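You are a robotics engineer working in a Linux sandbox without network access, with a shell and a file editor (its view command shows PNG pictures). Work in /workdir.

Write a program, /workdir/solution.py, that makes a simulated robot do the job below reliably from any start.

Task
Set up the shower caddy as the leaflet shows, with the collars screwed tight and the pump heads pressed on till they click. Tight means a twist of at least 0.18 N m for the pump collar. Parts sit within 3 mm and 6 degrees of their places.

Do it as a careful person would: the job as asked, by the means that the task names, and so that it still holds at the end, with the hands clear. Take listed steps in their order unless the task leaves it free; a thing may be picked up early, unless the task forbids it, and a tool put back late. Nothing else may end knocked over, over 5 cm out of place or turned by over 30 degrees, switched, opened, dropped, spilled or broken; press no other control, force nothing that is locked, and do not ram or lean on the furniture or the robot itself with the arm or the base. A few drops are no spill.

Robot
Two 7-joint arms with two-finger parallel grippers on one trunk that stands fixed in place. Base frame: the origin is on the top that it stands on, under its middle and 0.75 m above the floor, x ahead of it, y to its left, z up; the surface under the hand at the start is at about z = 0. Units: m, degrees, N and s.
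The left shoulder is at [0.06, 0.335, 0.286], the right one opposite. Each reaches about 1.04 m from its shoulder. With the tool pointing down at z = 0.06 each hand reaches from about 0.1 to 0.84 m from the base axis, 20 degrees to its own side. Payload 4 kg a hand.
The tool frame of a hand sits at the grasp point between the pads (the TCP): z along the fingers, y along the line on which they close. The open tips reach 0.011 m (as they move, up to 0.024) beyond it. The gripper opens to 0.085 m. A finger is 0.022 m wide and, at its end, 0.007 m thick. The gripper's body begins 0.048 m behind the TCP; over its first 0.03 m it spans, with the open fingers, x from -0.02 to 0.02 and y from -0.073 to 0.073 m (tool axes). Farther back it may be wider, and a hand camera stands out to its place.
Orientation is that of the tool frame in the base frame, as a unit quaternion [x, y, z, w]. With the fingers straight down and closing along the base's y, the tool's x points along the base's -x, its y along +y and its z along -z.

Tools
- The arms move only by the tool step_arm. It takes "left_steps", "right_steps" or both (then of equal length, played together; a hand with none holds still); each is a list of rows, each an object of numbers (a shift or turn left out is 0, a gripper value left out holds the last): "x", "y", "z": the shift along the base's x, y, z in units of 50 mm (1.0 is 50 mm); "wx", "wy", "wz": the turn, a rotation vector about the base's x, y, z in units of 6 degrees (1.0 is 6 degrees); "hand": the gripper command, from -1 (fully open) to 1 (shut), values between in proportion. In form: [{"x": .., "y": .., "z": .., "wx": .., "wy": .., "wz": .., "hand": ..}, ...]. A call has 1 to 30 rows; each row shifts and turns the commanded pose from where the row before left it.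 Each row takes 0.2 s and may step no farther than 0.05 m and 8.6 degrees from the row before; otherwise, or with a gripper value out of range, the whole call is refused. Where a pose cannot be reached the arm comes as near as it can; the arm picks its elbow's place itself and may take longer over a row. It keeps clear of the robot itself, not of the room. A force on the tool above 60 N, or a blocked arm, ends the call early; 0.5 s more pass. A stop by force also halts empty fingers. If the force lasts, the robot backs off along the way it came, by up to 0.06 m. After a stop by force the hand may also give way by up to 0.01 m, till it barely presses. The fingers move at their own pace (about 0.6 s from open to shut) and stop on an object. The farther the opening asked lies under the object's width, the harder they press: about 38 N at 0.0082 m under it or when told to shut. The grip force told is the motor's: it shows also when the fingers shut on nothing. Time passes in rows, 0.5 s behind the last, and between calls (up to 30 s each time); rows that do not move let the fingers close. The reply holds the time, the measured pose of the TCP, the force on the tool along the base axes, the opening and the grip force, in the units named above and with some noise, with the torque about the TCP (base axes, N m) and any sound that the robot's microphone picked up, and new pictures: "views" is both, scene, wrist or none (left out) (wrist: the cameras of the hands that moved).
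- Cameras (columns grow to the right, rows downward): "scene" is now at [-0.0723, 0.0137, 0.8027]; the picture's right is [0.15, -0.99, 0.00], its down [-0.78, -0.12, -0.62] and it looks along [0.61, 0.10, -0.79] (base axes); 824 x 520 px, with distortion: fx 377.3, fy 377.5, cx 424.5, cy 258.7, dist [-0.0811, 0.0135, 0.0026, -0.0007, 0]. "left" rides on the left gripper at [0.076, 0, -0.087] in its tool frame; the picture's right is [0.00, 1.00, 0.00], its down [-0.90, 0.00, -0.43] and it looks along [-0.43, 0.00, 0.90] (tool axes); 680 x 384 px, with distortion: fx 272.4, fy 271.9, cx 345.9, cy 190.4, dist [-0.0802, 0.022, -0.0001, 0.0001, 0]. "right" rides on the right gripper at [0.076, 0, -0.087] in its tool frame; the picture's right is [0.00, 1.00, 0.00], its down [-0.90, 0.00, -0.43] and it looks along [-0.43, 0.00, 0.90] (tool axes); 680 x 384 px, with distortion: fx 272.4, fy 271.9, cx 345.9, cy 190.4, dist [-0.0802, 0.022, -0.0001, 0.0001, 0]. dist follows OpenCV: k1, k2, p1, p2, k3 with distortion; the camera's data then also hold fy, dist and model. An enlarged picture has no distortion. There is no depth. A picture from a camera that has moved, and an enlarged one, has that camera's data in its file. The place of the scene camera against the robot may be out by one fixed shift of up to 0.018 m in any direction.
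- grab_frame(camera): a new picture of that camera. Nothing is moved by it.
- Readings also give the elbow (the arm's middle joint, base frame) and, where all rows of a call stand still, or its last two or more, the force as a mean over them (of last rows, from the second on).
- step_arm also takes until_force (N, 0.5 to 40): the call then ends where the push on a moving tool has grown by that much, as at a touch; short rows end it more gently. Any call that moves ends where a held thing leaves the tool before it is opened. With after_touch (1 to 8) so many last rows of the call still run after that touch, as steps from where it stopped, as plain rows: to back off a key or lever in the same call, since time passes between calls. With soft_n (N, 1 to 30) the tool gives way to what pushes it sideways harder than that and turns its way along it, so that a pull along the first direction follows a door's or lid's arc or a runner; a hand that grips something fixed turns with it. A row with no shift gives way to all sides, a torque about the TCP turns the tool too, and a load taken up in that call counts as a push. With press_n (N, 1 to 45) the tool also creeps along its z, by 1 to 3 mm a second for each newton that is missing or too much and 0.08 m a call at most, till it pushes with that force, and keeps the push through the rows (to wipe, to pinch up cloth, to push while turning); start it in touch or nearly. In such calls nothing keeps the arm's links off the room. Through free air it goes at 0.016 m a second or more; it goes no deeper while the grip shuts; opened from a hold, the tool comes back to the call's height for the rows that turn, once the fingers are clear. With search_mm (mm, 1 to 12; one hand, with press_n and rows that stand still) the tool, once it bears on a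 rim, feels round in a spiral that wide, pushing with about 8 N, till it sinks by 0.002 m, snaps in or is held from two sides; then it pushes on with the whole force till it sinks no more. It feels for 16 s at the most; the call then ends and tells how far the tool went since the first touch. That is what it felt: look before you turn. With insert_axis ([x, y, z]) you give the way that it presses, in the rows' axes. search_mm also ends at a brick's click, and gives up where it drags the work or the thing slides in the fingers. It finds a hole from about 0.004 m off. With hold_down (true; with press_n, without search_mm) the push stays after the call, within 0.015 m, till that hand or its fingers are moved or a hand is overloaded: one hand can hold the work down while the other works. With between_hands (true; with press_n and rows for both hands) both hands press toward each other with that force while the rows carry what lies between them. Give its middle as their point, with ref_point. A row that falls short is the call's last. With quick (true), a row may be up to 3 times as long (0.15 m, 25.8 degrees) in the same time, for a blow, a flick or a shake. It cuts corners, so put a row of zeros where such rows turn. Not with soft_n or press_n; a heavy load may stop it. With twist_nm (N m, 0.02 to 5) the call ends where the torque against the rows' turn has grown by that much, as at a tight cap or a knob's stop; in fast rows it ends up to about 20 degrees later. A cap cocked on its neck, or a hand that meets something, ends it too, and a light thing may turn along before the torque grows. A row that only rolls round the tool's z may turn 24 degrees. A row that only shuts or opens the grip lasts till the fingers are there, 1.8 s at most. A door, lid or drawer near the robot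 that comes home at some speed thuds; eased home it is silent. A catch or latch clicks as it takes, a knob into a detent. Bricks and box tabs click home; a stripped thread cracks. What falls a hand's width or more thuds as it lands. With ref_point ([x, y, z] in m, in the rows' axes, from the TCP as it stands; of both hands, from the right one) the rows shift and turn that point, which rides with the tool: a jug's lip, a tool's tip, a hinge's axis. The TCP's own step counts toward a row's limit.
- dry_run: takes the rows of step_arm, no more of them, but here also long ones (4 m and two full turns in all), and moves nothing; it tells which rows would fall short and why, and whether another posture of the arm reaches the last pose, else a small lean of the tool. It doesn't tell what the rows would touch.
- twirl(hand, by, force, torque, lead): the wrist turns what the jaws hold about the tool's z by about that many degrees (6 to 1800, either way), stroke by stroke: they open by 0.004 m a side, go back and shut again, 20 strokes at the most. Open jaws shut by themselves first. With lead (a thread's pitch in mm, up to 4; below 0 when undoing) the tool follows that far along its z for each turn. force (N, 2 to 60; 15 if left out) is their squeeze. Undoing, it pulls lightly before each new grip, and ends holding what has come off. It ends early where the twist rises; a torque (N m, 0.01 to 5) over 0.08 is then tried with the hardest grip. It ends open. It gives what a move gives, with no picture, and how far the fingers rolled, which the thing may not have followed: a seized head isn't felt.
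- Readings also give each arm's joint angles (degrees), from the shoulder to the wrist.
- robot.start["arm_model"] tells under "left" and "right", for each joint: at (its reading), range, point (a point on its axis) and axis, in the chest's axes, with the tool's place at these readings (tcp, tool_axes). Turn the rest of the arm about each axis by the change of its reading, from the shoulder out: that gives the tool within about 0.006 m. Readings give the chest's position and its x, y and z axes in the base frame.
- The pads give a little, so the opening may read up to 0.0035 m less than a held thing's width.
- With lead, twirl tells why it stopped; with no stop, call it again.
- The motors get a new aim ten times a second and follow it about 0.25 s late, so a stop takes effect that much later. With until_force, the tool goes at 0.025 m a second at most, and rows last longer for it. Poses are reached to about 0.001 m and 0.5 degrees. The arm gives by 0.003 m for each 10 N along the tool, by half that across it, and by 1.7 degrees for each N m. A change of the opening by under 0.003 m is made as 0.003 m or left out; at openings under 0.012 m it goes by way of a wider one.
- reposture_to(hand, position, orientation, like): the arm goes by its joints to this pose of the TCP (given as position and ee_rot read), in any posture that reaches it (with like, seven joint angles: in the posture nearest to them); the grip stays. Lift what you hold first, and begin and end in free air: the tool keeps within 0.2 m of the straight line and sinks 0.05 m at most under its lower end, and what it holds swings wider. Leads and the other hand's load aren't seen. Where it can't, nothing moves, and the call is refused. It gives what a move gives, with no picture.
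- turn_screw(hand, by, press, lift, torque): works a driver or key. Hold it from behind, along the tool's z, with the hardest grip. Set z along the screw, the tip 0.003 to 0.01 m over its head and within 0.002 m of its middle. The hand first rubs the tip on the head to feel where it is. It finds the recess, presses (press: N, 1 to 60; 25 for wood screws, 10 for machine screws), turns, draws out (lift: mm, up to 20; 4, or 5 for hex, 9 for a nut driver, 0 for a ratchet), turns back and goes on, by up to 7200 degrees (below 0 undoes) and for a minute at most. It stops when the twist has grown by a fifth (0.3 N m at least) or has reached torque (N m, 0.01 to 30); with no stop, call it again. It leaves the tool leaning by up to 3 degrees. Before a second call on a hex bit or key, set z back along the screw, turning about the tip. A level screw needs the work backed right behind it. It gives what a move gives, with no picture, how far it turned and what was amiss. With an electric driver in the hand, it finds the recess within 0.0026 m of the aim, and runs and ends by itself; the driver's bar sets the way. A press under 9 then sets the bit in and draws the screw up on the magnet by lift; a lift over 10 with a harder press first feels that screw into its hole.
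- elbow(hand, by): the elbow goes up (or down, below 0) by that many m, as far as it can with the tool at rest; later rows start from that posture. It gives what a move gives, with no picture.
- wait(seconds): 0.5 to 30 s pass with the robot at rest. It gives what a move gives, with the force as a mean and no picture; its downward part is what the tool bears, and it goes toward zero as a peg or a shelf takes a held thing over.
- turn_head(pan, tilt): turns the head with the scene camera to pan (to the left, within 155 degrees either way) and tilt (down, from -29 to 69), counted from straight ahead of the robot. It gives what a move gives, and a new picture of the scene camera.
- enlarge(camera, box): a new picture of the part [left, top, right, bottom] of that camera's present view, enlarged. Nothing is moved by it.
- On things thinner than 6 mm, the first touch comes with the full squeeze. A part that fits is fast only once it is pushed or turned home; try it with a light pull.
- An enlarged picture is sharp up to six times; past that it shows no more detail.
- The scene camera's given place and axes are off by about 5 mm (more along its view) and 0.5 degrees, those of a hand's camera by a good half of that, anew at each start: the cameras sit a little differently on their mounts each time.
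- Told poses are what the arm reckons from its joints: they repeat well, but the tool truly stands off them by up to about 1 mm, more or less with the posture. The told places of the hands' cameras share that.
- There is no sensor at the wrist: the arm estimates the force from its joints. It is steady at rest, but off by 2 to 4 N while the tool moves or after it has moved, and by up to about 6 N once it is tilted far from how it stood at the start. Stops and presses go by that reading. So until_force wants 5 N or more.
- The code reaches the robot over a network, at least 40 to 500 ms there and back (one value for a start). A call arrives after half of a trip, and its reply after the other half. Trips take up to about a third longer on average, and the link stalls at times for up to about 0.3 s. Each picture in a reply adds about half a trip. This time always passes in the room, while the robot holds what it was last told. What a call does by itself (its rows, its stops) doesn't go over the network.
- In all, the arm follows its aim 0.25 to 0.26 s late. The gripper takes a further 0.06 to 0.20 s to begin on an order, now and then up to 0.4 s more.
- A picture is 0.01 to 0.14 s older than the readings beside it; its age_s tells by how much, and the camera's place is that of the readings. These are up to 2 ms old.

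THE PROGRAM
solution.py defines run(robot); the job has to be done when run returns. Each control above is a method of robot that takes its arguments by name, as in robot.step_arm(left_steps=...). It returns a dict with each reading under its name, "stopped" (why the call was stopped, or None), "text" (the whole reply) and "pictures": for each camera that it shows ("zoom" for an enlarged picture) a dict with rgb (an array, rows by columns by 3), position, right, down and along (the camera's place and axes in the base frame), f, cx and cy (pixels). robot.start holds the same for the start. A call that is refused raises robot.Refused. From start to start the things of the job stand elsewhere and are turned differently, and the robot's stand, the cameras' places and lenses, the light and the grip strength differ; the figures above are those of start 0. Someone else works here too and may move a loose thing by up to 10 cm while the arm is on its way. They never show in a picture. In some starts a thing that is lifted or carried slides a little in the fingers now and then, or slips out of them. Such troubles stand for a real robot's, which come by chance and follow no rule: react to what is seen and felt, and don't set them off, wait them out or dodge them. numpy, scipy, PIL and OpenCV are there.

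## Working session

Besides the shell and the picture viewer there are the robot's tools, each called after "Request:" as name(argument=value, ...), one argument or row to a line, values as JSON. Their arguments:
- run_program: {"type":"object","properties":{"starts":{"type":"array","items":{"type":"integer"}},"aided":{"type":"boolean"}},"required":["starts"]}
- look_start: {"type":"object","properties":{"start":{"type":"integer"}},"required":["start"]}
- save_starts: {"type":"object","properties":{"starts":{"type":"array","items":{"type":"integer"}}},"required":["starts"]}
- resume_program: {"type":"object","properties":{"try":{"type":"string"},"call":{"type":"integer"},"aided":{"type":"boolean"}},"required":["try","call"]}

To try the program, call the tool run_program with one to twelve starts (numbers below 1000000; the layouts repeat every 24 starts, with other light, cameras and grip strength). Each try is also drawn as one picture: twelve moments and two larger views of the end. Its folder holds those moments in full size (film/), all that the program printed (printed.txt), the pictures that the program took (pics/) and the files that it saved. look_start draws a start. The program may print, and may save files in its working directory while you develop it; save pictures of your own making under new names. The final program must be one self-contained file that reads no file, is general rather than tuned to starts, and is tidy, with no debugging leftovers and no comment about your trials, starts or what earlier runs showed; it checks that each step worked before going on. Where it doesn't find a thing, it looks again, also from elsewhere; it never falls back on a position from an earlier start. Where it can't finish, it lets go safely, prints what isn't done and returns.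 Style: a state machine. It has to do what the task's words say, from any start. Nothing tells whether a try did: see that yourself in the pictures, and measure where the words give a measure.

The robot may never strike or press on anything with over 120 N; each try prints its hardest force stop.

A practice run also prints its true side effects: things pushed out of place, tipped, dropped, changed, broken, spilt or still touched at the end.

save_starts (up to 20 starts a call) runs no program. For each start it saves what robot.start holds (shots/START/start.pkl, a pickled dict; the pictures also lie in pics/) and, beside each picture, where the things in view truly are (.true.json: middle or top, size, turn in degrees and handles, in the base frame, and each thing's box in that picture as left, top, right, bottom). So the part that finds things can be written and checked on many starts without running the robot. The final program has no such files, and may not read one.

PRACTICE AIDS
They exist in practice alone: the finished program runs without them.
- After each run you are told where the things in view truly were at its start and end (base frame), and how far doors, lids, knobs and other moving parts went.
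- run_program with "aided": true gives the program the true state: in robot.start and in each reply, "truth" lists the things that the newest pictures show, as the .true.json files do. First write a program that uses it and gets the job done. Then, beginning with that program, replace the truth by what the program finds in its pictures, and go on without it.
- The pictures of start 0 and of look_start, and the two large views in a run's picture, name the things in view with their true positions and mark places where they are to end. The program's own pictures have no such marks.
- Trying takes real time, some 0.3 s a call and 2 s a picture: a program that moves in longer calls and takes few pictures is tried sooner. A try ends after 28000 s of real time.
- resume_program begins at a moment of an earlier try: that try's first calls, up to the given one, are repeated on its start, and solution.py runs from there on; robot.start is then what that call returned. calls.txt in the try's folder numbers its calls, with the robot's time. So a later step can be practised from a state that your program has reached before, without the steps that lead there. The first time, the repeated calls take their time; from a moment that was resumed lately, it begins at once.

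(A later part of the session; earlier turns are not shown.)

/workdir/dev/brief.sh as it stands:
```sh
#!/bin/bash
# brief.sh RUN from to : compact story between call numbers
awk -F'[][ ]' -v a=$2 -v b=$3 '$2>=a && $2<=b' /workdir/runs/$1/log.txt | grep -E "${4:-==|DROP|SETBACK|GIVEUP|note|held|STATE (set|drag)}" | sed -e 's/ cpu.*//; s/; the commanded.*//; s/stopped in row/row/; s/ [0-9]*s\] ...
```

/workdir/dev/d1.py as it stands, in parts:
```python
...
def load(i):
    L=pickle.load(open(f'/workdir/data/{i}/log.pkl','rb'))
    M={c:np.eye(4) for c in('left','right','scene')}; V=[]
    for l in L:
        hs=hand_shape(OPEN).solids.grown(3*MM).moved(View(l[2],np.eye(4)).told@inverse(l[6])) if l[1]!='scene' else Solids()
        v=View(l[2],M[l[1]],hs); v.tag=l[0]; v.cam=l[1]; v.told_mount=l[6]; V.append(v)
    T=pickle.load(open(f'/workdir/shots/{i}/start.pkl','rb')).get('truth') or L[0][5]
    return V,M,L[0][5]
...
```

Request:
run_program(
  starts=[45,47,24,25,38,28,29],
  aided=true,
)

```text
start 45: the program ran to its end; ended at 1340 s after 489 calls; force stops 0; side effects: none; picture: runs/023_start45/film.png
truly, at the start (base frame, m): shower caddy middle [0.489, -0.07, 0.015], turned 132.0 degrees; refill bottle middle [0.684, -0.332, 0.068], turned 136.0 degrees; pump tube middle [0.282, 0.062, 0.084], turned 136.0 degrees; name plate middle [0.682, -0.226, 0.021], turned 136.0 degrees; refill bottle middle [0.61, -0.261, 0.068], turned 29.0 degrees; pump tube middle [0.229, 0.114, 0.084], turned 136.0 degrees; name plate middle [0.79, -0.329, 0.021], turned 136.0 degrees; refill bottle middle [0.752, -0.406, 0.068], turned -110.0 degrees; pump tube middle [0.175, 0.167, 0.084], turned 136.0 degrees; name plate middle [0.736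, -0.277, 0.021], turned 136.0 degrees; drip dish middle [0.866, -0.262, 0.023], turned 151.0 degrees; soap grid middle [0.794, -0.209, 0.02], turned 136.0 degrees; olive soap middle [0.784, -0.096, 0.021], turned -74.0 degrees; hand brush middle [0.321, 0.287, 0.054], turned 125.0 degrees; pump collar middle [0.478, 0.207, 0.014], turned 92.0 degrees; pump head middle [0.377, 0.158, 0.032], turned 136.0 degrees
truly, at the end (base frame, m): shower caddy middle [0.489, -0.07, 0.015], turned 132.0 degrees; refill bottle middle [0.565, -0.175, 0.064], turned -137.0 degrees; pump tube middle [0.565, -0.175, 0.086], turned 89.0 degrees; name plate middle [0.602, -0.141, 0.035], turned -48.0 degrees; refill bottle middle [0.514, -0.119, 0.064], turned -47.0 degrees; pump tube middle [0.514, -0.119, 0.086], turned 87.0 degrees; name plate middle [0.551, -0.085, 0.035], turned -47.0 degrees; refill bottle middle [0.463, -0.064, 0.064], turned -138.0 degrees; pump tube middle [0.464, -0.063, 0.086], turned 59.0 degrees; name plate middle [0.501, -0.03, 0.035], turned -48.0 degrees; drip dish middle [0.403, 0.025, 0.033], turned -48.0 degrees; soap grid middle [0.402, 0.025, 0.045], turned 132.0 degrees; olive soap middle [0.402, 0.024, 0.063], turned -48.0 degrees; hand brush middle [0.429, -0.026, 0.052], turned 133.0 degrees; pump collar middle [0.565, -0.175, 0.115], turned 51.0 degrees; pump head middle [0.573, -0.168, 0.155], turned 133.0 degrees
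collar: it is not where it was
the caddy is set up

start 47: the program ran to its end; ended at 504 s after 253 calls; force stops 3, the hardest at 71 N; side effects: none; picture: runs/023_start47/film.png
truly, at the start (base frame, m): shower caddy middle [0.466, -0.05, 0.015], turned 135.0 degrees; refill bottle middle [0.471, -0.379, 0.068], turned 98.0 degrees; pump tube middle [0.41, 0.194, 0.084], turned 88.0 degrees; name plate middle [0.515, -0.302, 0.021], turned 90.0 degrees; refill bottle middle [0.44, -0.302, 0.068], turned 90.0 degrees; pump tube middle [0.412, 0.269, 0.084], turned 88.0 degrees; name plate middle [0.515, -0.452, 0.021], turned 90.0 degrees; refill bottle middle [0.362, -0.533, 0.025], turned -53.0 degrees; pump tube middle [0.414, 0.344, 0.084], turned 88.0 degrees; name plate middle [0.515, -0.377, 0.021], turned 90.0 degrees; drip dish middle [0.597, -0.495, 0.023], turned -66.0 degrees; soap grid middle [0.605, -0.372, 0.02], turned 90.0 degrees; olive soap middle [0.617, -0.274, 0.023], turned -56.0 degrees; hand brush middle [0.607, 0.264, 0.054], turned 88.0 degrees; pump collar middle [0.477, 0.215, 0.019], turned -77.0 degrees; pump head middle [0.545, 0.19, 0.032], turned 88.0 degrees
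truly, at the end (base frame, m): shower caddy middle [0.464, -0.047, 0.015], turned 134.0 degrees; refill bottle middle [0.543, -0.149, 0.064], turned 134.0 degrees; pump tube middle [0.41, 0.194, 0.084], turned 88.0 degrees; name plate middle [0.515, -0.302, 0.021], turned 90.0 degrees; refill bottle middle [0.491, -0.096, 0.064], turned -45.0 degrees; pump tube middle [0.412, 0.269, 0.084], turned 88.0 degrees; name plate middle [0.515, -0.452, 0.021], turned 90.0 degrees; refill bottle middle [0.367, -0.538, 0.025], turned -46.0 degrees; pump tube middle [0.414, 0.344, 0.084], turned 88.0 degrees; name plate middle [0.515, -0.377, 0.021], turned 90.0 degrees; drip dish middle [0.597, -0.495, 0.023], turned -66.0 degrees; soap grid middle [0.605, -0.372, 0.02], turned 90.0 degrees; olive soap middle [0.617, -0.274, 0.023], turned -56.0 degrees; hand brush middle [0.607, 0.264, 0.054], turned 88.0 degrees; pump collar middle [0.477, 0.215, 0.019], turned -77.0 degrees; pump head middle [0.545, 0.19, 0.032], turned 88.0 degrees
purple bottle: it is not where it was
orange bottle: the right arm was stopped: stopped in row 8 (right hand): the arm was blocked (upper arm on something outside); the commanded pose is now the measured one
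orange bottle: the right arm was stopped: stopped in row 22 (right hand): the force on the tool passed its limit at 69 N (the readings are from after the stop); the commanded pose is now the measured one
orange bottle: the right arm was stopped: stopped in row 12 (right hand): the force on the tool passed its limit at 65 N (the readings are from after the stop); the commanded pose is now the measured one
orange bottle: the right arm was stopped: stopped in row 3 (right hand): the held thing left the tool; the commanded pose is now the measured one
orange bottle: the right arm was stopped: stopped in row 12 (right hand): the force on the tool passed its limit at 71 N (the readings are from after the stop); the commanded pose is now the measured one
orange bottle: the fingers met something on the way
orange bottle: the fingers met something on the way
orange bottle: the fingers met something on the way
orange bottle: the fingers met something on the way
orange bottle: it is not where it was
orange bottle: the fingers met something on the way
orange bottle: it is not where it was
orange bottle: it is not where it was
not done: orange bottle, tube, tube, tube, collar, collar, collar, head, head, head, teal plate, purple plate, orange plate, dish, grid, soap, brush

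start 24: the program ran to its end; ended at 1260 s after 492 calls; force stops 0; side effects: none; picture: runs/023_start24/film.png
truly, at the start (base frame, m): shower caddy middle [0.527, -0.036, 0.015], turned -23.0 degrees; refill bottle middle [0.706, -0.312, 0.068], turned 131.0 degrees; pump tube middle [0.268, 0.071, 0.084], turned 132.0 degrees; name plate middle [0.689, -0.223, 0.021], turned 135.0 degrees; refill bottle middle [0.612, -0.276, 0.068], turned -129.0 degrees; pump tube middle [0.217, 0.127, 0.084], turned 132.0 degrees; name plate middle [0.795, -0.329, 0.021], turned 135.0 degrees; refill bottle middle [0.8, -0.489, 0.025], turned -45.0 degrees; pump tube middle [0.167, 0.182, 0.084], turned 132.0 degrees; name plate middle [0.742, -0.276, 0.021], turned 135.0 degrees; drip dish middle [0.913, -0.277, 0.022], turned -102.0 degrees; soap grid middle [0.803, -0.209, 0.02], turned 135.0 degrees; olive soap middle [0.75, -0.156, 0.023], turned 135.0 degrees; hand brush middle [0.363, 0.257, 0.054], turned 132.0 degrees; pump collar middle [0.316, 0.114, 0.019], turned 132.0 degrees; pump head middle [0.368, 0.161, 0.032], turned 132.0 degrees
truly, at the end (base frame, m): shower caddy middle [0.527, -0.036, 0.015], turned -23.0 degrees; refill bottle middle [0.416, 0.028, 0.064], turned 157.0 degrees; pump tube middle [0.416, 0.028, 0.086], turned 146.0 degrees; name plate middle [0.395, -0.019, 0.035], turned 157.0 degrees; refill bottle middle [0.484, -0.001, 0.064], turned -113.0 degrees; pump tube middle [0.484, -0.001, 0.086], turned 143.0 degrees; name plate middle [0.464, -0.048, 0.035], turned 157.0 degrees; refill bottle middle [0.553, -0.03, 0.064], turned 157.0 degrees; pump tube middle [0.554, -0.031, 0.086], turned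 143.0 degrees; name plate middle [0.534, -0.078, 0.035], turned 157.0 degrees; drip dish middle [0.646, -0.086, 0.033], turned -23.0 degrees; soap grid middle [0.646, -0.085, 0.045], turned 157.0 degrees; olive soap middle [0.646, -0.085, 0.063], turned 157.0 degrees; hand brush middle [0.6, -0.051, 0.052], turned -23.0 degrees; pump collar middle [0.416, 0.028, 0.115], turned 69.0 degrees; pump head middle [0.412, 0.018, 0.155], turned -23.0 degrees
orange bottle: it is not where it was
orange bottle: the right arm was stopped: stopped in row 5 (right hand): the held thing left the tool; the commanded pose is now the measured one
the caddy is set up

start 25: the program ran to its end; ended at 1198 s after 442 calls; force stops 0; side effects: none; picture: runs/023_start25/film.png
truly, at the start (base frame, m): shower caddy middle [0.487, 0.007, 0.015], turned -175.0 degrees; refill bottle middle [0.405, -0.37, 0.068], turned 90.0 degrees; pump tube middle [0.396, 0.202, 0.084], turned 90.0 degrees; name plate middle [0.48, -0.295, 0.021], turned 90.0 degrees; refill bottle middle [0.371, -0.282, 0.068], turned -25.0 degrees; pump tube middle [0.396, 0.277, 0.084], turned 90.0 degrees; name plate middle [0.48, -0.445, 0.021], turned 90.0 degrees; refill bottle middle [0.337, -0.467, 0.062], turned 12.0 degrees; pump tube middle [0.396, 0.352, 0.084], turned 90.0 degrees; name plate middle [0.48, -0.37, 0.021], turned 90.0 degrees; drip dish middle [0.599, -0.473, 0.023], turned -116.0 degrees; soap grid middle [0.57, -0.365, 0.02], turned 90.0 degrees; olive soap middle [0.609, -0.26, 0.023], turned 144.0 degrees; hand brush middle [0.61, 0.239, 0.054], turned 139.0 degrees; pump collar middle [0.626, 0.389, 0.015], turned -158.0 degrees; pump head middle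 [0.531, 0.202, 0.032], turned 90.0 degrees
truly, at the end (base frame, m): shower caddy middle [0.485, 0.008, 0.015], turned -175.0 degrees; refill bottle middle [0.614, 0.004, 0.064], turned 95.0 degrees; pump tube middle [0.614, 0.004, 0.086], turned 65.0 degrees; name plate middle [0.609, 0.055, 0.035], turned 5.0 degrees; refill bottle middle [0.54, -0.003, 0.064], turned 5.0 degrees; pump tube middle [0.54, -0.003, 0.086], turned 64.0 degrees; name plate middle [0.535, 0.049, 0.035], turned -175.0 degrees; refill bottle middle [0.465, -0.01, 0.064], turned 5.0 degrees; pump tube middle [0.465, -0.009, 0.086], turned 52.0 degrees; name plate middle [0.46, 0.042, 0.035], turned -174.0 degrees; drip dish middle [0.358, -0.004, 0.033], turned 5.0 degrees; soap grid middle [0.357, -0.005, 0.045], turned -175.0 degrees; olive soap middle [0.358, -0.004, 0.063], turned -174.0 degrees; hand brush middle [0.413, -0.014, 0.052], turned 7.0 degrees; pump collar middle [0.614, 0.004, 0.115], turned 154.0 degrees; pump head middle [0.464, 0.001, 0.155], turned -174.0 degrees
the caddy is set up

start 38: the program ran to its end; ended at 1202 s after 464 calls; force stops 1, the hardest at 60 N; side effects: none; picture: runs/023_start38/film.png
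truly, at the start (base frame, m): shower caddy middle [0.519, -0.041, 0.015], turned -73.0 degrees; refill bottle middle [0.689, -0.329, 0.068], turned 135.0 degrees; pump tube middle [0.295, 0.073, 0.084], turned 135.0 degrees; name plate middle [0.689, -0.223, 0.021], turned 135.0 degrees; refill bottle middle [0.545, -0.305, 0.055], turned 131.0 degrees; pump tube middle [0.242, 0.126, 0.084], turned 135.0 degrees; name plate middle [0.795, -0.329, 0.021], turned 135.0 degrees; refill bottle middle [0.702, -0.436, 0.06], turned -135.0 degrees; pump tube middle [0.189, 0.179, 0.084], turned 135.0 degrees; name plate middle [0.742, -0.276, 0.021], turned 135.0 degrees; drip dish middle [0.896, -0.261, 0.023], turned -89.0 degrees; soap grid middle [0.803, -0.209, 0.02], turned 135.0 degrees; olive soap middle [0.718, -0.166, 0.023], turned 111.0 degrees; hand brush middle [0.3, 0.17, 0.054], turned -101.0 degrees; pump collar middle [0.464, 0.227, 0.019], turned -83.0 degrees; pump head middle [0.391, 0.17, 0.032], turned 135.0 degrees
truly, at the end (base frame, m): shower caddy middle [0.519, -0.041, 0.015], turned -73.0 degrees; refill bottle middle [0.496, 0.085, 0.064], turned -163.0 degrees; pump tube middle [0.496, 0.086, 0.086], turned 117.0 degrees; name plate middle [0.447, 0.07, 0.035], turned 107.0 degrees; refill bottle middle [0.518, 0.014, 0.064], turned 17.0 degrees; pump tube middle [0.518, 0.014, 0.086], turned 107.0 degrees; name plate middle [0.469, -0.001, 0.035], turned 107.0 degrees; refill bottle middle [0.54, -0.057, 0.064], turned -73.0 degrees; pump tube middle [0.54, -0.056, 0.086], turned 58.0 degrees; name plate middle [0.491, -0.073, 0.035], turned 107.0 degrees; drip dish middle [0.557, -0.163, 0.033], turned -73.0 degrees; soap grid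 middle [0.557, -0.164, 0.045], turned 107.0 degrees; olive soap middle [0.557, -0.163, 0.063], turned 107.0 degrees; hand brush middle [0.555, -0.106, 0.052], turned 109.0 degrees; pump collar middle [0.496, 0.085, 0.115], turned -105.0 degrees; pump head middle [0.486, 0.082, 0.155], turned -73.0 degrees
soap: it is off the middle
the caddy is set up

start 28: the program ran to its end; ended at 2189 s after 956 calls; force stops 0; side effects: none; picture: runs/023_start28/film.png
truly, at the start (base frame, m): shower caddy middle [0.524, -0.098, 0.015], turned 98.0 degrees; refill bottle middle [0.424, -0.406, 0.068], turned -124.0 degrees; pump tube middle [0.412, 0.152, 0.084], turned 88.0 degrees; name plate middle [0.48, -0.345, 0.021], turned 90.0 degrees; refill bottle middle [0.398, -0.319, 0.068], turned -142.0 degrees; pump tube middle [0.414, 0.227, 0.084], turned 88.0 degrees; name plate middle [0.48, -0.495, 0.021], turned 90.0 degrees; refill bottle middle [0.409, -0.61, 0.025], turned 14.0 degrees; pump tube middle [0.417, 0.302, 0.084], turned 88.0 degrees; name plate middle [0.48, -0.42, 0.021], turned 90.0 degrees; drip dish middle [0.55, -0.511, 0.023], turned 57.0 degrees; soap grid middle [0.57, -0.415, 0.02], turned 90.0 degrees; olive soap middle [0.62, -0.326, 0.023], turned -120.0 degrees; hand brush middle [0.619, 0.32, 0.054], turned 132.0 degrees; pump collar middle [0.476, 0.149, 0.019], turned 88.0 degrees; pump head middle [0.547, 0.147, 0.032], turned 88.0 degrees
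truly, at the end (base frame, m): shower caddy middle [0.524, -0.098, 0.015], turned 98.0 degrees; refill bottle middle [0.526, -0.227, 0.064], turned -82.0 degrees; pump tube middle [0.412, 0.152, 0.084], turned 88.0 degrees; name plate middle [0.48, -0.345, 0.021], turned 90.0 degrees; refill bottle middle [0.517, -0.153, 0.064], turned -82.0 degrees; pump tube middle [0.414, 0.227, 0.084], turned 88.0 degrees; name plate middle [0.48, -0.495, 0.021], turned 90.0 degrees; refill bottle middle [0.409, -0.61, 0.025], turned 14.0 degrees; pump tube middle [0.417, 0.302, 0.084], turned 88.0 degrees; name plate middle [0.48, -0.42, 0.021], turned 90.0 degrees; drip dish middle [0.55, -0.511, 0.023], turned 57.0 degrees; soap grid middle [0.57, -0.415, 0.02], turned 90.0 degrees; olive soap middle [0.62, -0.326, 0.023], turned -120.0 degrees; hand brush middle [0.619, 0.32, 0.054], turned 132.0 degrees; pump collar middle [0.476, 0.149, 0.019], turned 88.0 degrees; pump head middle [0.547, 0.147, 0.032], turned 88.0 degrees
orange bottle: it is not where it was
orange bottle: it is not to be found
orange bottle: it is not to be found
orange bottle: it is not to be found
orange bottle: it is not to be found
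orange bottle: it is not to be found
orange bottle: it is not to be found
orange bottle: it is not to be found
orange bottle: it is not to be found
orange bottle: it is not to be found
orange bottle: it is not to be found
orange bottle: it is not to be found
orange bottle: it is not to be found
not done: orange bottle, tube, tube, tube, collar, collar, collar, head, head, head, teal plate, purple plate, orange plate, dish, grid, soap, brush

start 29: the program ran to its end; ended at 1397 s after 399 calls; force stops 0; side effects: none; picture: runs/023_start29/film.png
truly, at the start (base frame, m): shower caddy middle [0.577, -0.014, 0.015], turned -39.0 degrees; refill bottle middle [0.687, -0.305, 0.068], turned -172.0 degrees; pump tube middle [0.293, 0.084, 0.084], turned 134.0 degrees; name plate middle [0.689, -0.223, 0.021], turned 135.0 degrees; refill bottle middle [0.625, -0.236, 0.068], turned 132.0 degrees; pump tube middle [0.241, 0.138, 0.084], turned 134.0 degrees; name plate middle [0.795, -0.329, 0.021], turned 135.0 degrees; refill bottle middle [0.74, -0.427, 0.068], turned 6.0 degrees; pump tube middle [0.189, 0.192, 0.084], turned 134.0 degrees; name plate middle [0.742, -0.276, 0.021], turned 135.0 degrees; drip dish middle [0.859, -0.265, 0.023], turned 135.0 degrees; soap grid middle [0.803, -0.209, 0.02], turned 135.0 degrees; olive soap middle [0.75, -0.156, 0.023], turned 135.0 degrees; hand brush middle [0.327, 0.359, 0.054], turned -29.0 degrees; pump collar middle [0.342, 0.096, 0.019], turned 134.0 degrees; pump head middle [0.391, 0.178, 0.032], turned 134.0 degrees
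truly, at the end (base frame, m): shower caddy middle [0.577, -0.014, 0.015], turned -39.0 degrees; refill bottle middle [0.487, 0.079, 0.064], turned -128.0 degrees; pump tube middle [0.488, 0.079, 0.086], turned 125.0 degrees; name plate middle [0.689, -0.223, 0.021], turned 135.0 degrees; refill bottle middle [0.545, 0.031, 0.064], turned 52.0 degrees; pump tube middle [0.545, 0.031, 0.086], turned 94.0 degrees; name plate middle [0.795, -0.329, 0.021], turned 135.0 degrees; refill bottle middle [0.604, -0.016, 0.064], turned -40.0 degrees; pump tube middle [0.603, -0.016, 0.087], turned 66.0 degrees; name plate middle [0.742, -0.276, 0.021], turned 135.0 degrees; drip dish middle [0.859, -0.265, 0.023], turned 135.0 degrees; soap grid middle [0.803, -0.209, 0.02], turned 135.0 degrees; olive soap middle [0.75, -0.156, 0.023], turned 135.0 degrees; hand brush middle [0.326, 0.358, 0.054], turned -29.0 degrees; pump collar middle [0.545, 0.031, 0.115], turned 2.0 degrees; pump head middle [0.391, 0.178, 0.032], turned 134.0 degrees
collar: it is not where it was
collar: there is no way to move it
collar: there is no way to move it
collar: there is no way to move it
collar: there is no way to move it
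collar: there is no way to move it
collar: there is no way to move it
collar: there is no way to move it
collar: there is no way to move it
collar: there is no way to move it
collar: there is no way to move it
collar: there is no way to move it
collar: there is no way to move it
collar: there is no way to move it
not done: collar, head, head, head, teal plate, purple plate, orange plate, dish, grid, soap, brush
```

```bash
cd /workdir; dev/brief.sh 023_start47 40 150 '==|SETBACK|fixture|note orange|held|sight orange|feel|elbow|repost|grip' 200 | head -50
```

```text
[40] fixture caddy [465.7,-49.5,0.0] y135.3 t0.0 TRUE[0.3,-0.5,-1.3] t0 y135.0
[40] fixture rack [411.5,269.2,0.0] y-1.7 t0.0 
[40] fixture tray [514.6,-376.9,0.0] y0.2 t0.0 
[40] fixture leaflet [285.0,-51.7,0.0] y2.3 t0.0 
[40] fixture tub [515.6,-481.8,-0.0] y87.1 t0.0 
[40] note orange bottle [405.0,-499.6,25.0] y-142.2 t90.0 p0.87 c0.42 s0.98 TRUE[1.6,-0.1,-0.0] t90 y-53.0
[49] fixture caddy [465.7,-49.5,-0.0] y135.3 t0.0 TRUE[0.3,-0.5,-1.2] t0 y135.0
[49] fixture rack [411.5,269.2,0.1] y-1.7 t0.0 
[49] fixture tray [515.1,-377.2,0.0] y0.2 t0.0 
[49] fixture leaflet [285.0,-51.7,0.0] y2.3 t0.0 
[49] fixture tub [515.6,-481.8,-0.0] y87.1 t0.0 
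[49] == teal bottle right cost 0.6 lean 0 w 50 from [469.1,-379.3,12.3] y-171.9 t0.9
[53] feel met=False tool [470.2,-378.8,102.8] y8.3 t179.7 part F[0.0,-0.6,-0.4]
[54] grip 0 w=0.0499
[58] held teal bottle #[57,58] firm p0.86 loose p0.86 [0.6,0.1,-0.4] [-0.1,0.3,-0.0] firm (0.83:1.0/0.86:0.9) TRUE[1.1,0.3,-0.4] t0 y135.0
[59] feel met=False tool [546.9,-151.1,125.9] y45.3 t179.5 part [546.6,-150.5,35.1] y-134.7 t0.4 F[0.6,-0.7,2.4]
[60] feel met=True tool [545.6,-150.0,116.3] y45.3 t179.8 part [545.9,-150.3,25.5] y-134.7 t0.3 F[0.2,-1.0,2.0]
[63] grip 0.066 w=0.066
[72] == purple bottle right cost 0.5 lean 0 w 50 from [439.2,-302.3,12.0] y-89.9 t0.0
[75] SETBACK purple bottle in approach : it is not where it was
[79] sight orange bottle #[77,78,79] d[0.2,-0.3,0.5] r[-0.1,-0.2,-0.1] p0.84 (0.00:0.0/0.00:0.0/0.84:0.6) c0.31 TRUE[1.5,0.1,-0.4] t90 y-53.0
[79] sight orange plate #[77,78,79] d[0.0,0.0,0.0] r[0.0,0.0,0.0] p0.00 (0.00:0.0/0.00:0.0/0.00:0.0) c0.00 UNFIT TRUE[0.1,-0.1,-0.0] t0 y90.0
[86] == purple bottle right cost 2.9 lean 60 w 50 from [403.6,-242.2,25.0] y-12.8 t90.0
[90] feel met=False tool [423.1,-157.9,31.3] y76.9 t150.0 part F[-1.0,0.2,3.1]
[91] grip 0 w=0.0499
[96] held purple bottle #[95,96] firm p0.51 loose p0.73 [2.4,-0.0,4.2] [-0.5,3.8,-0.4] SLID (0.73:0.6/0.00:0.0) TRUE[0.6,-1.5,-0.4] t4 y-46.0
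[101] held purple bottle #[95,96,98,100] firm p0.41 loose p0.67 [3.4,0.6,5.1] [-0.5,4.4,-0.2] SLID (0.54:0.7/0.00:0.0/0.66:1.2/0.75:1.0) TRUE[0.7,0.4,-0.8] t4 y-46.0
[104] held purple bottle #[103,104] firm p0.71 loose p0.73 [-1.0,0.3,-0.6] [-0.2,-0.6,-0.3] firm (0.71:0.7/0.00:0.0) TRUE[0.2,-0.4,-0.2] t1 y-45.0
[105] feel met=False tool [485.8,-91.9,120.6] y-46.3 t124.4 part [489.6,-95.3,33.2] y-135.7 t0.2 F[0.7,-1.4,-0.1]
[106] feel met=True tool [486.2,-92.2,96.1] y-46.3 t124.3 part [490.1,-95.8,8.8] y-135.8 t0.1 F[-0.4,-0.4,3.2]
[107] grip 0.066 w=0.066
[110] == orange bottle right cost 4.3 lean 25 w 25 from [405.0,-499.6,25.0] y-142.2 t90.0
[112] SETBACK orange bottle in approach : the right arm was stopped: row 8 (right hand): the arm was blocked (upper arm on something outside)
[113] elbow right {'by': 0.22480038970710842} the right upper arm leant on something,up to 10 N|hardest press of base,trunk or arm so far: 82 N|stops so far: 1 F [0.9,-2.9,-0.2] w 0.0413
[115] reposture_to right {} hardest press of base,trunk or arm so far: 82 N|stops so far: 1 F [1.4,-0.5,1.8] w 0.0413
[118] sight orange bottle #[116,117,118] d[0.2,-0.3,0.4] r[-0.1,-0.2,-0.1] p0.84 (0.00:0.0/0.00:0.0/0.84:0.6) c0.18 TRUE[1.5,0.1,-0.4] t90 y-53.0
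[118] sight orange plate #[116,117,118] d[0.0,0.0,0.0] r[0.0,0.0,0.0] p0.00 (0.00:0.0/0.00:0.0/0.00:0.0) c0.00 UNFIT TRUE[0.1,-0.1,-0.0] t0 y90.0
[118] == orange bottle right cost 4.5 lean 42 w 25 from [405.0,-499.6,25.0] y-142.2 t90.0
[119] SETBACK orange bottle in approach : the right arm was stopped: row 22 (right hand): the force on the tool passed its limit at 69 N (the readings are from after the stop)
[123] sight orange bottle #[121,122,123] d[0.3,-0.3,0.4] r[-0.0,-0.2,0.0] p0.85 (0.00:0.0/0.00:0.0/0.85:0.6) c0.33 TRUE[1.3,0.2,-0.2] t90 y-53.0
[123] sight orange plate #[121,122,123] d[0.0,0.0,0.0] r[0.0,0.0,0.0] p0.00 (0.00:0.0/0.00:0.0/0.00:0.0) c0.00 UNFIT TRUE[0.1,-0.1,-0.0] t0 y90.0
[123] == orange bottle right cost 4.8 lean 25 w 25 from [405.0,-499.6,25.0] y-142.2 t90.0
[124] SETBACK orange bottle in approach : the right arm was stopped: row 12 (right hand): the force on the tool passed its limit at 65 N (the readings are from after the stop)
[125] elbow right {'by': 0.029984967350509928} hardest press of base,trunk or arm so far: 82 N|stops so far: 3,the hardest at 69 N F [0.3,-0.8,0.3] w 0.0413
[129] sight orange bottle #[127,128,129] d[0.3,-0.2,0.4] r[0.1,-0.3,0.2] p0.85 (0.00:0.0/0.00:0.0/0.85:0.6) c0.43 TRUE[1.2,0.2,-0.1] t90 y-53.0
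[129] sight orange plate #[127,128,129] d[0.0,0.0,0.0] r[0.0,0.0,0.0] p0.00 (0.00:0.0/0.00:0.0/0.00:0.0) c0.00 UNFIT TRUE[0.1,-0.1,-0.0] t0 y90.0
[129] == orange bottle right cost 4.7 lean 42 w 25 from [405.0,-499.6,25.0] y-142.2 t90.0
[132] sight orange bottle #[131,132] d[-3.1,3.7,0.9] r[-0.3,0.5,1.4] p0.65 (0.77:1.2/0.45:0.8) c0.20 TRUE[3.8,-2.8,-1.5] t90 y-53.0
[133] feel met=True tool [294.3,-598.5,69.3] y17.2 t127.7 part F[-0.4,-3.9,9.0]
[134] grip 0.041 w=0.0396
```

View /workdir/runs/023_start47/film.png

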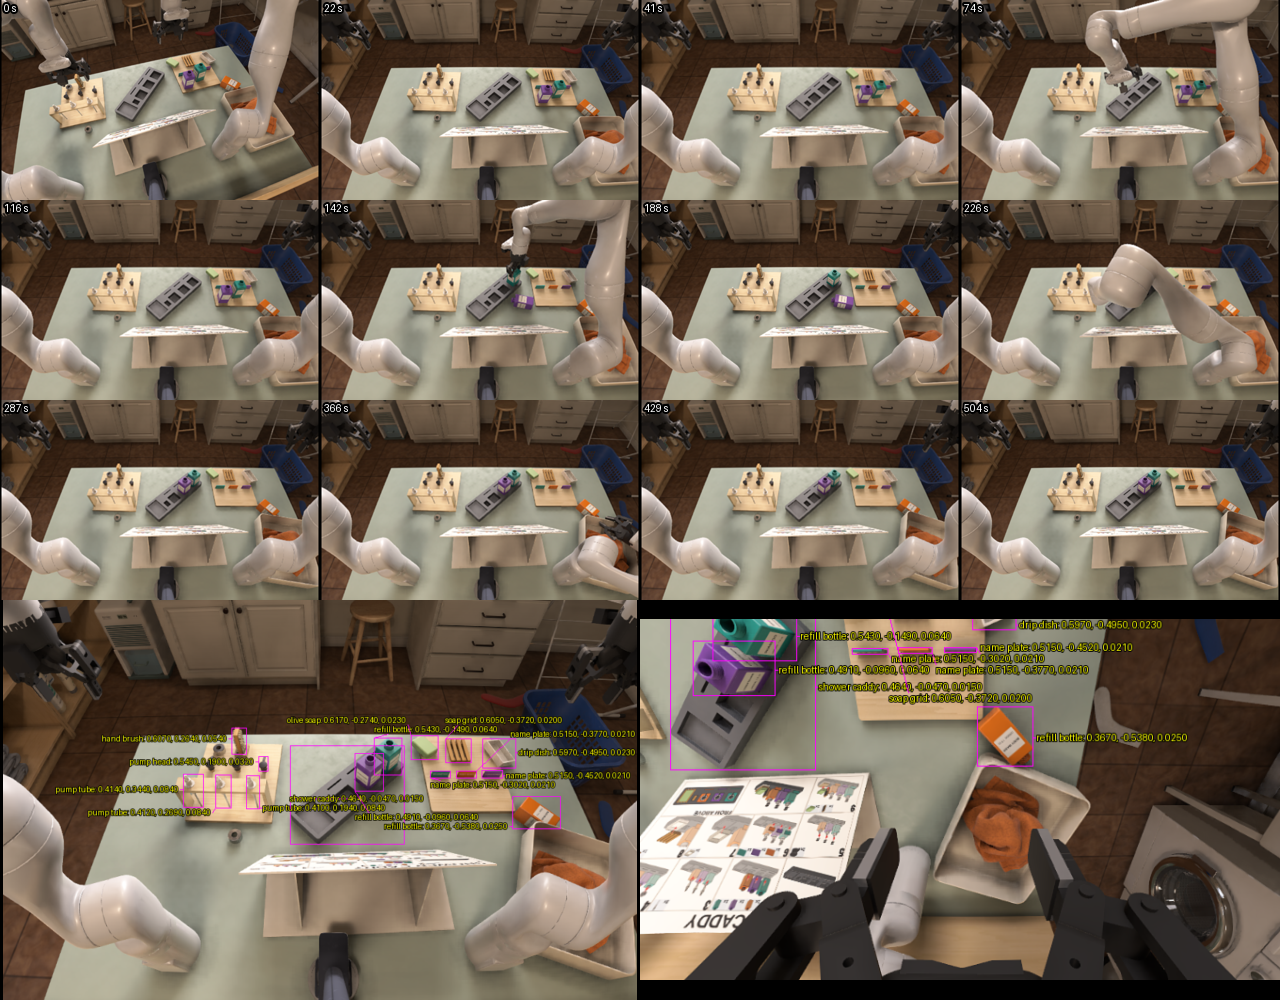

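```bash
cd /workdir; for f in runs/0{16,17,18,19,20,21,23}_*/log.txt; do n=${f%/log.txt}; s=${n##*start}; echo "$((s%24)) ${n#runs/} $(grep -m1 'fixture tub' $f | sed 's/.*tub//; s/, /,/g; s/t0.0//; s/\.[0-9]//g') $(grep -m1 'fixture leaflet' $f | sed 's/.*leaflet//; s/, /,/g; s/t0.0//; s/\.[0-9]//g')"; done | sort -n | awk '{if($1!=p)printf "\n%s:",$1; p=$1; printf " %s%s|%s%s",$3,$4,$5,$6}'; echo; awk '/^def tub_shape/,/^$/' src/b_models.py; dev/brief.sh 023_start28 40 130 '==|SETBACK|note orange|sight orange b|SOUGHT' 170 | head -24
```

```text
 [635,-629,0]y-134|[349,-145,-0]y37 [636,-633,-0]y-134|[352,-143,0]y37 [635,-632,-0]y-134|[352,-143,0]y37
1: [148,-547,0]y-178|[291,-65,0]y-0 [148,-547,0]y2|[291,-65,0]y-0 [146,-547,0]y-179|[292,-65,0]y-0
2: [147,-543,0]y179|[286,-49,0]y0
3: [153,-552,-0]y-174|[294,-59,0]y2 [149,-547,0]y2|[295,-57,0]y2 [149,-547,0]y1|[293,-58,0]y2 [109,-148,-0]y-177|[293,-58,0]y2
4: [159,-597,-0]y0|[300,-16,-0]y12 [501,-509,-0]y-88|[300,-18,0]y12
5: [634,-631,-0]y-135|[386,-169,0]y43 [635,-630,-0]y44|[386,-170,0]y43 [634,-633,-0]y-135|[384,-173,0]y43
6: [634,-632,-0]y-134|[397,-190,0]y40 [635,-633,-0]y-135|[400,-190,0]y40 [634,-633,-0]y44|[399,-190,0]y40 [634,-632,-0]y-135|[399,-189,0]y40
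7: [151,-546,0]y-179|[299,49,0]y0
8: [146,-543,-0]y180|[313,-56,0]y-8 [150,-547,0]y0|[315,-55,0]y-8
9: [148,-646,0]y0|[317,155,207]y-154
10: [635,-632,-0]y-135|[375,-168,0]y44 [635,-631,-0]y-135|[375,-167,0]y44
11: [147,-546,0]y-179|[292,-51,0]y-6 [147,-546,0]y-179|[291,-51,0]y-6
12: [150,-546,0]y0|[286,-49,0]y0
13: [147,-545,-0]y-0|[286,-66,0]y0 [146,-543,0]y178|[291,-67,0]y-0
14: [635,-631,0]y45|[405,-201,0]y48 [635,-630,0]y-134|[405,-201,0]y48 [637,-632,-0]y45|[406,-200,0]y48
15: [635,-633,-0]y-134|[398,-173,0]y45
16: [147,-547,0]y-179|[299,7,0]y-10 [147,-547,0]y-179|[300,7,0]y-10
17: [635,-630,-0]y45|[342,-143,0]y52
18: [635,-632,-0]y44|[335,-140,0]y44
19: [634,-632,-0]y45|[396,-204,0]y37
20: [149,-546,0]y0|[284,-55,0]y-0 [149,-546,0]y1|[284,-55,0]y-0
21: [635,-633,-0]y44|[464,-223,0]y42
22: [151,-549,0]y-176|[283,32,0]y2 [150,-547,0]y1|[297,94,0]y2 [151,-547,0]y1|[298,50,-0]y2
23: [515,-481,-0]y87|[285,-51,0]y2
def tub_shape():
    return Shape("white chrome orange", 8, trust=0.6).box((312, 222, 75), (0, 0, 37.5), upright=22).outline((296, 206), (0, 0, 75))

[40] note orange bottle [123.1,-584.3,60.9] y14.8 t110.1 p0.52 c0.37 s0.61
[50] == teal bottle right cost 0.3 lean 0 w 50 from [424.5,-406.7,12.1] y-33.9 t0.4
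[72] == purple bottle right cost 0.5 lean 0 w 50 from [398.1,-319.2,12.0] y37.8 t0.0
[87] == orange bottle right cost 4.7 lean 60 w 50 from [123.1,-584.3,60.9] y14.8 t110.1
[91] sight orange bottle #[90,91] d[1.0,0.3,-0.6] r[-1.8,-3.5,-1.6] p0.12 (0.12:0.9/0.00:0.0) c-0.37 UNFIT
[91] SETBACK orange bottle in approach : it is not where it was
[99] note orange bottle [227.2,-504.5,5.7] y60.6 t17.9 p0.23 c0.07 s0.40
[104] note orange bottle [226.3,-549.8,111.4] y-9.6 t180.0 p0.15 c0.68 s0.53
[107] note orange bottle [247.2,-620.8,54.8] y-169.5 t108.5 p0.25 c0.80 s1.85
[112] note orange bottle [247.1,-619.9,57.7] y-170.3 t110.6 p0.19 c0.84 s1.91
[115] note orange bottle [227.4,-623.7,101.6] y24.8 t138.9 p0.20 c0.86 s1.21
[118] note orange bottle [217.5,-647.9,102.0] y175.6 t139.3 p0.13 c0.72 s0.94
[122] note orange bottle [222.0,-635.0,98.7] y59.5 t132.6 p0.18 c0.85 s1.21
[126] note orange bottle [247.6,-645.8,49.5] y-172.5 t102.7 p0.15 c0.77 s1.46
[130] note orange bottle [237.2,-649.9,86.7] y-113.6 t122.4 p0.16 c0.78 s1.15
```

```bash
cd /workdir; dev/brief.sh 023_start29 38 260 'SETBACK|collar' 170 | head -30
```

```text
[38] note collar [145.9,100.6,0.0] y21.3 t0.0 p0.63 c0.81 s3.14
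[38] note collar [341.9,97.2,9.6] y113.1 t3.5 p0.63 c0.91 s3.47 TRUE[0.5,-0.8,0.1] t0 y134.0
[38] note collar [252.9,228.6,11.9] y-17.7 t0.0 p0.56 c0.94 s3.44
[208] == collar right cost 1.0 lean 7 w 34 from [145.9,100.6,0.0] y21.3 t0.0
[211] sight collar #[210,211] d[2.7,0.1,-0.1] r[-0.0,0.1,0.0] p0.52 (0.52:1.5/0.44:0.4) c0.90
[215] FAKE collar [0.9,-0.0,4.6,-0.0,-2.5,-0.0]
[217] held collar #[216,217] firm p0.20 loose p0.67 [0.5,0.9,4.7] [-0.1,-2.2,0.8] SLID (0.67:1.1/0.58:0.4)
[222] held collar #[216,217,219,221] firm p0.26 loose p0.63 [0.7,-0.4,4.3] [-1.3,-1.2,-0.0] SLID (0.45:1.2/0.64:0.4/0.63:1.2/0.70:1.1)
[225] held collar #[224,225] firm p0.57 loose p0.65 [-0.5,1.2,0.3] [1.9,-1.2,0.0] SLID (0.67:1.2/0.53:0.4)
[228] held collar #[227,228] firm p0.63 loose p0.65 [0.5,-0.1,-0.4] [0.8,0.4,-0.2] firm (0.65:1.1/0.48:0.4)
[234] sight collar #[233,234] d[1.5,-0.6,-0.9] r[0.2,1.6,0.0] p0.64 (0.64:1.4/0.58:0.6) c0.01
[244] sight collar #[243,244] d[-0.8,0.3,1.2] r[-1.9,1.2,0.0] p0.67 (0.63:1.2/0.68:1.2) c-0.10
[244] == collar right cost 1.5 lean 13 w 34 from [252.9,228.6,11.9] y-17.7 t0.0
[247] sight collar #[246,247] d[-2.2,4.3,-0.0] r[-0.0,0.0,0.0] p0.05 (0.06:1.2/0.03:0.5) c-0.75 UNFIT
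[247] SETBACK collar in approach : it is not where it was
[252] sight collar #[250,251,252] d[0.5,-0.2,-0.5] r[0.8,2.2,-0.0] p0.69 (0.68:1.3/0.67:1.3/0.57:0.2) c-0.10
[252] sight collar #[250,251,252] d[0.0,0.0,0.0] r[0.0,0.0,0.0] p0.00 (0.00:0.0/0.00:0.0/0.00:0.0) c0.00 UNFIT TRUE[1.5,-0.8,0.1] t0 y134.0
[254] note collar [200.9,169.8,11.9] y146.8 t0.0 p0.69 c0.48 s2.64
[259] note collar [201.6,169.4,9.8] y-45.8 t1.3 p0.71 c0.69 s3.10
[259] SOUGHT collar True 14s
[259] == collar left cost 1.9 lean 17 w 34 from [341.9,97.2,9.6] y113.1 t3.5
```

```bash
cd /workdir; export OMP_NUM_THREADS=1 OPENBLAS_NUM_THREADS=1; grep -E "look" runs/023_start29/log.txt | awk -F'[][ ]' '$2>=250 && $2<=260' | cut -c1-80; python3 - <<'EOF'
import pickle
for s in (47,28):
    R=pickle.load(open(f'/workdir/runs/023_start{s}/rec.pkl','rb'))
    print([(r[1], r[2].get('f') and round(r[2]['f'])) for r in R if r[0]=='view'][:26])
EOF
python3 dev/replay.py 023_start29 256 258 023_start47 5 023_start28 5; cat dev/base.py; cat dev/t2.py | head -30
```

```text
[256 627s]   look [0.2, 0.17, 0.02] #256 eye [0.33, 0.17, 0.22] 4s
[258 630s]   look [0.2, 0.17, 0.02] #258 eye [0.18, 0.04, 0.22] 3s
[(5, 457), (6, 1280), (7, 1314), (8, 1336), (10, 497), (12, 520), (14, 489), (16, 505), (19, 514), (21, 517), (23, 507), (25, 491), (27, 324), (29, 326), (32, 329), (36, 329), (38, 320), (40, 316), (42, 316), (44, 319), (47, 321), (49, 317), (51, 383), (52, 2384), (57, 320), (58, 2446)]
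[(5, 427), (6, 1335), (7, 1312), (8, 1293), (10, 497), (12, 517), (14, 489), (16, 505), (19, 514), (21, 499), (23, 507), (25, 518), (27, 326), (29, 318), (32, 324), (35, 319), (37, 328), (40, 328), (42, 323), (44, 308), (48, 312), (50, 321), (52, 391), (53, 2223), (58, 315), (59, 2273)]
ok
import glob as _g
for _f in sorted(_g.glob('/workdir/src/[a-h]*.py'))+['/workdir/dev/tools.py']:
    exec(compile(open(_f).read(),_f,'exec'))
exec(open('/workdir/dev/data.py').read())
ims=[]; FIX={}
for i in map(int,sys.argv[1:]):
    V,M,T=load(i); P=CAL[i][0]; t0=time.time(); W=V[1:]
    cad,rack,tray,leaf,tub=TH=[Thing('caddy',CS,UPRIGHT),Thing('rack',RS,UPRIGHT),Thing('tray',tray_shape(True),UPRIGHT),Thing('leaflet',leaflet_shape(),np.array([np.eye(3),turn(Y,-101.7)])),Thing('tub',tub_shape(),UPRIGHT)]
    tab=Table(V[0]); msg=''
    for t in TH[:3]:
        f=find(t,V[:1],[o for o in TH if o.pose is not None],tab,5); t.pose=f.pose
    first=cad.pose; msg+=str([int(norm(t.middle-apply(p,t.shape.middle))*1000) for t,p in zip(TH,P)])
    for t in TH: t.pose=None
    for t,p in zip(TH[:3],P):
        f=find(t,W,[o for o in TH if o.pose is not None],tab,4); t.pose=f.pose
        msg+=f' d{norm(f.pose[:3,3]-p[:3,3])*1000:.0f}'
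    for t,p in zip(TH,calibrate([(t.shape,t.pose) for t in TH[:3]],W,Solids())): t.pose=p
    v=V[0]; v.camera.mount[:]=inverse(v.told)@cad.pose@inverse(first)@v.told
    v.camera.mount[:3,:3]=np.eye(3); v.camera.mount[:3,3]=v.told[:3,:3].T@(cad.pose[:3,3]-first[:3,3])
    calibrate([(t.shape,t.pose) for t in TH[:3]],V,Solids(),(16,12,8,5,3))
    msg+=f' {edge_support(CS,cad.pose,[v],Solids(),1)[0]:.2f}'
    tab=Table(v)
    for t in (leaf,tub):
        f=find(t,V,[o for o in TH if o.pose is not None],tab,8)
        if f is None: continue
        t.pose=f.pose; msg+=f' | {t.name} {f.score:.1f} c{f.colour:.1f} e{f.edge:.1f} {edge_support(t.shape,t.pose,V,solids_of(o for o in TH if o is not t),2)[0]:.2f}'
    if i in(0,2,9,23): print(i,msg,round(time.time()-t0,1))
    FIX[i]=([t.pose for t in TH],{k:c.mount for k,c in M.items()},tab.sides)
    im=draw(V[0],[(t.shape,t.pose) for t in TH if t.pose is not None])
    ims.append(cv2.resize(im[100:,60:824],(330,190)))
ims+=[ims[0]*0]*(-len(ims)%6)
cv2.imwrite('/workdir/scratch/o.png',np.vstack([np.hstack(ims[i:i+6]) for i in range(0,len(ims),6)]))
if len(FIX)==24: pickle.dump(FIX,open('/workdir/scratch/fix.pkl','wb'))
```

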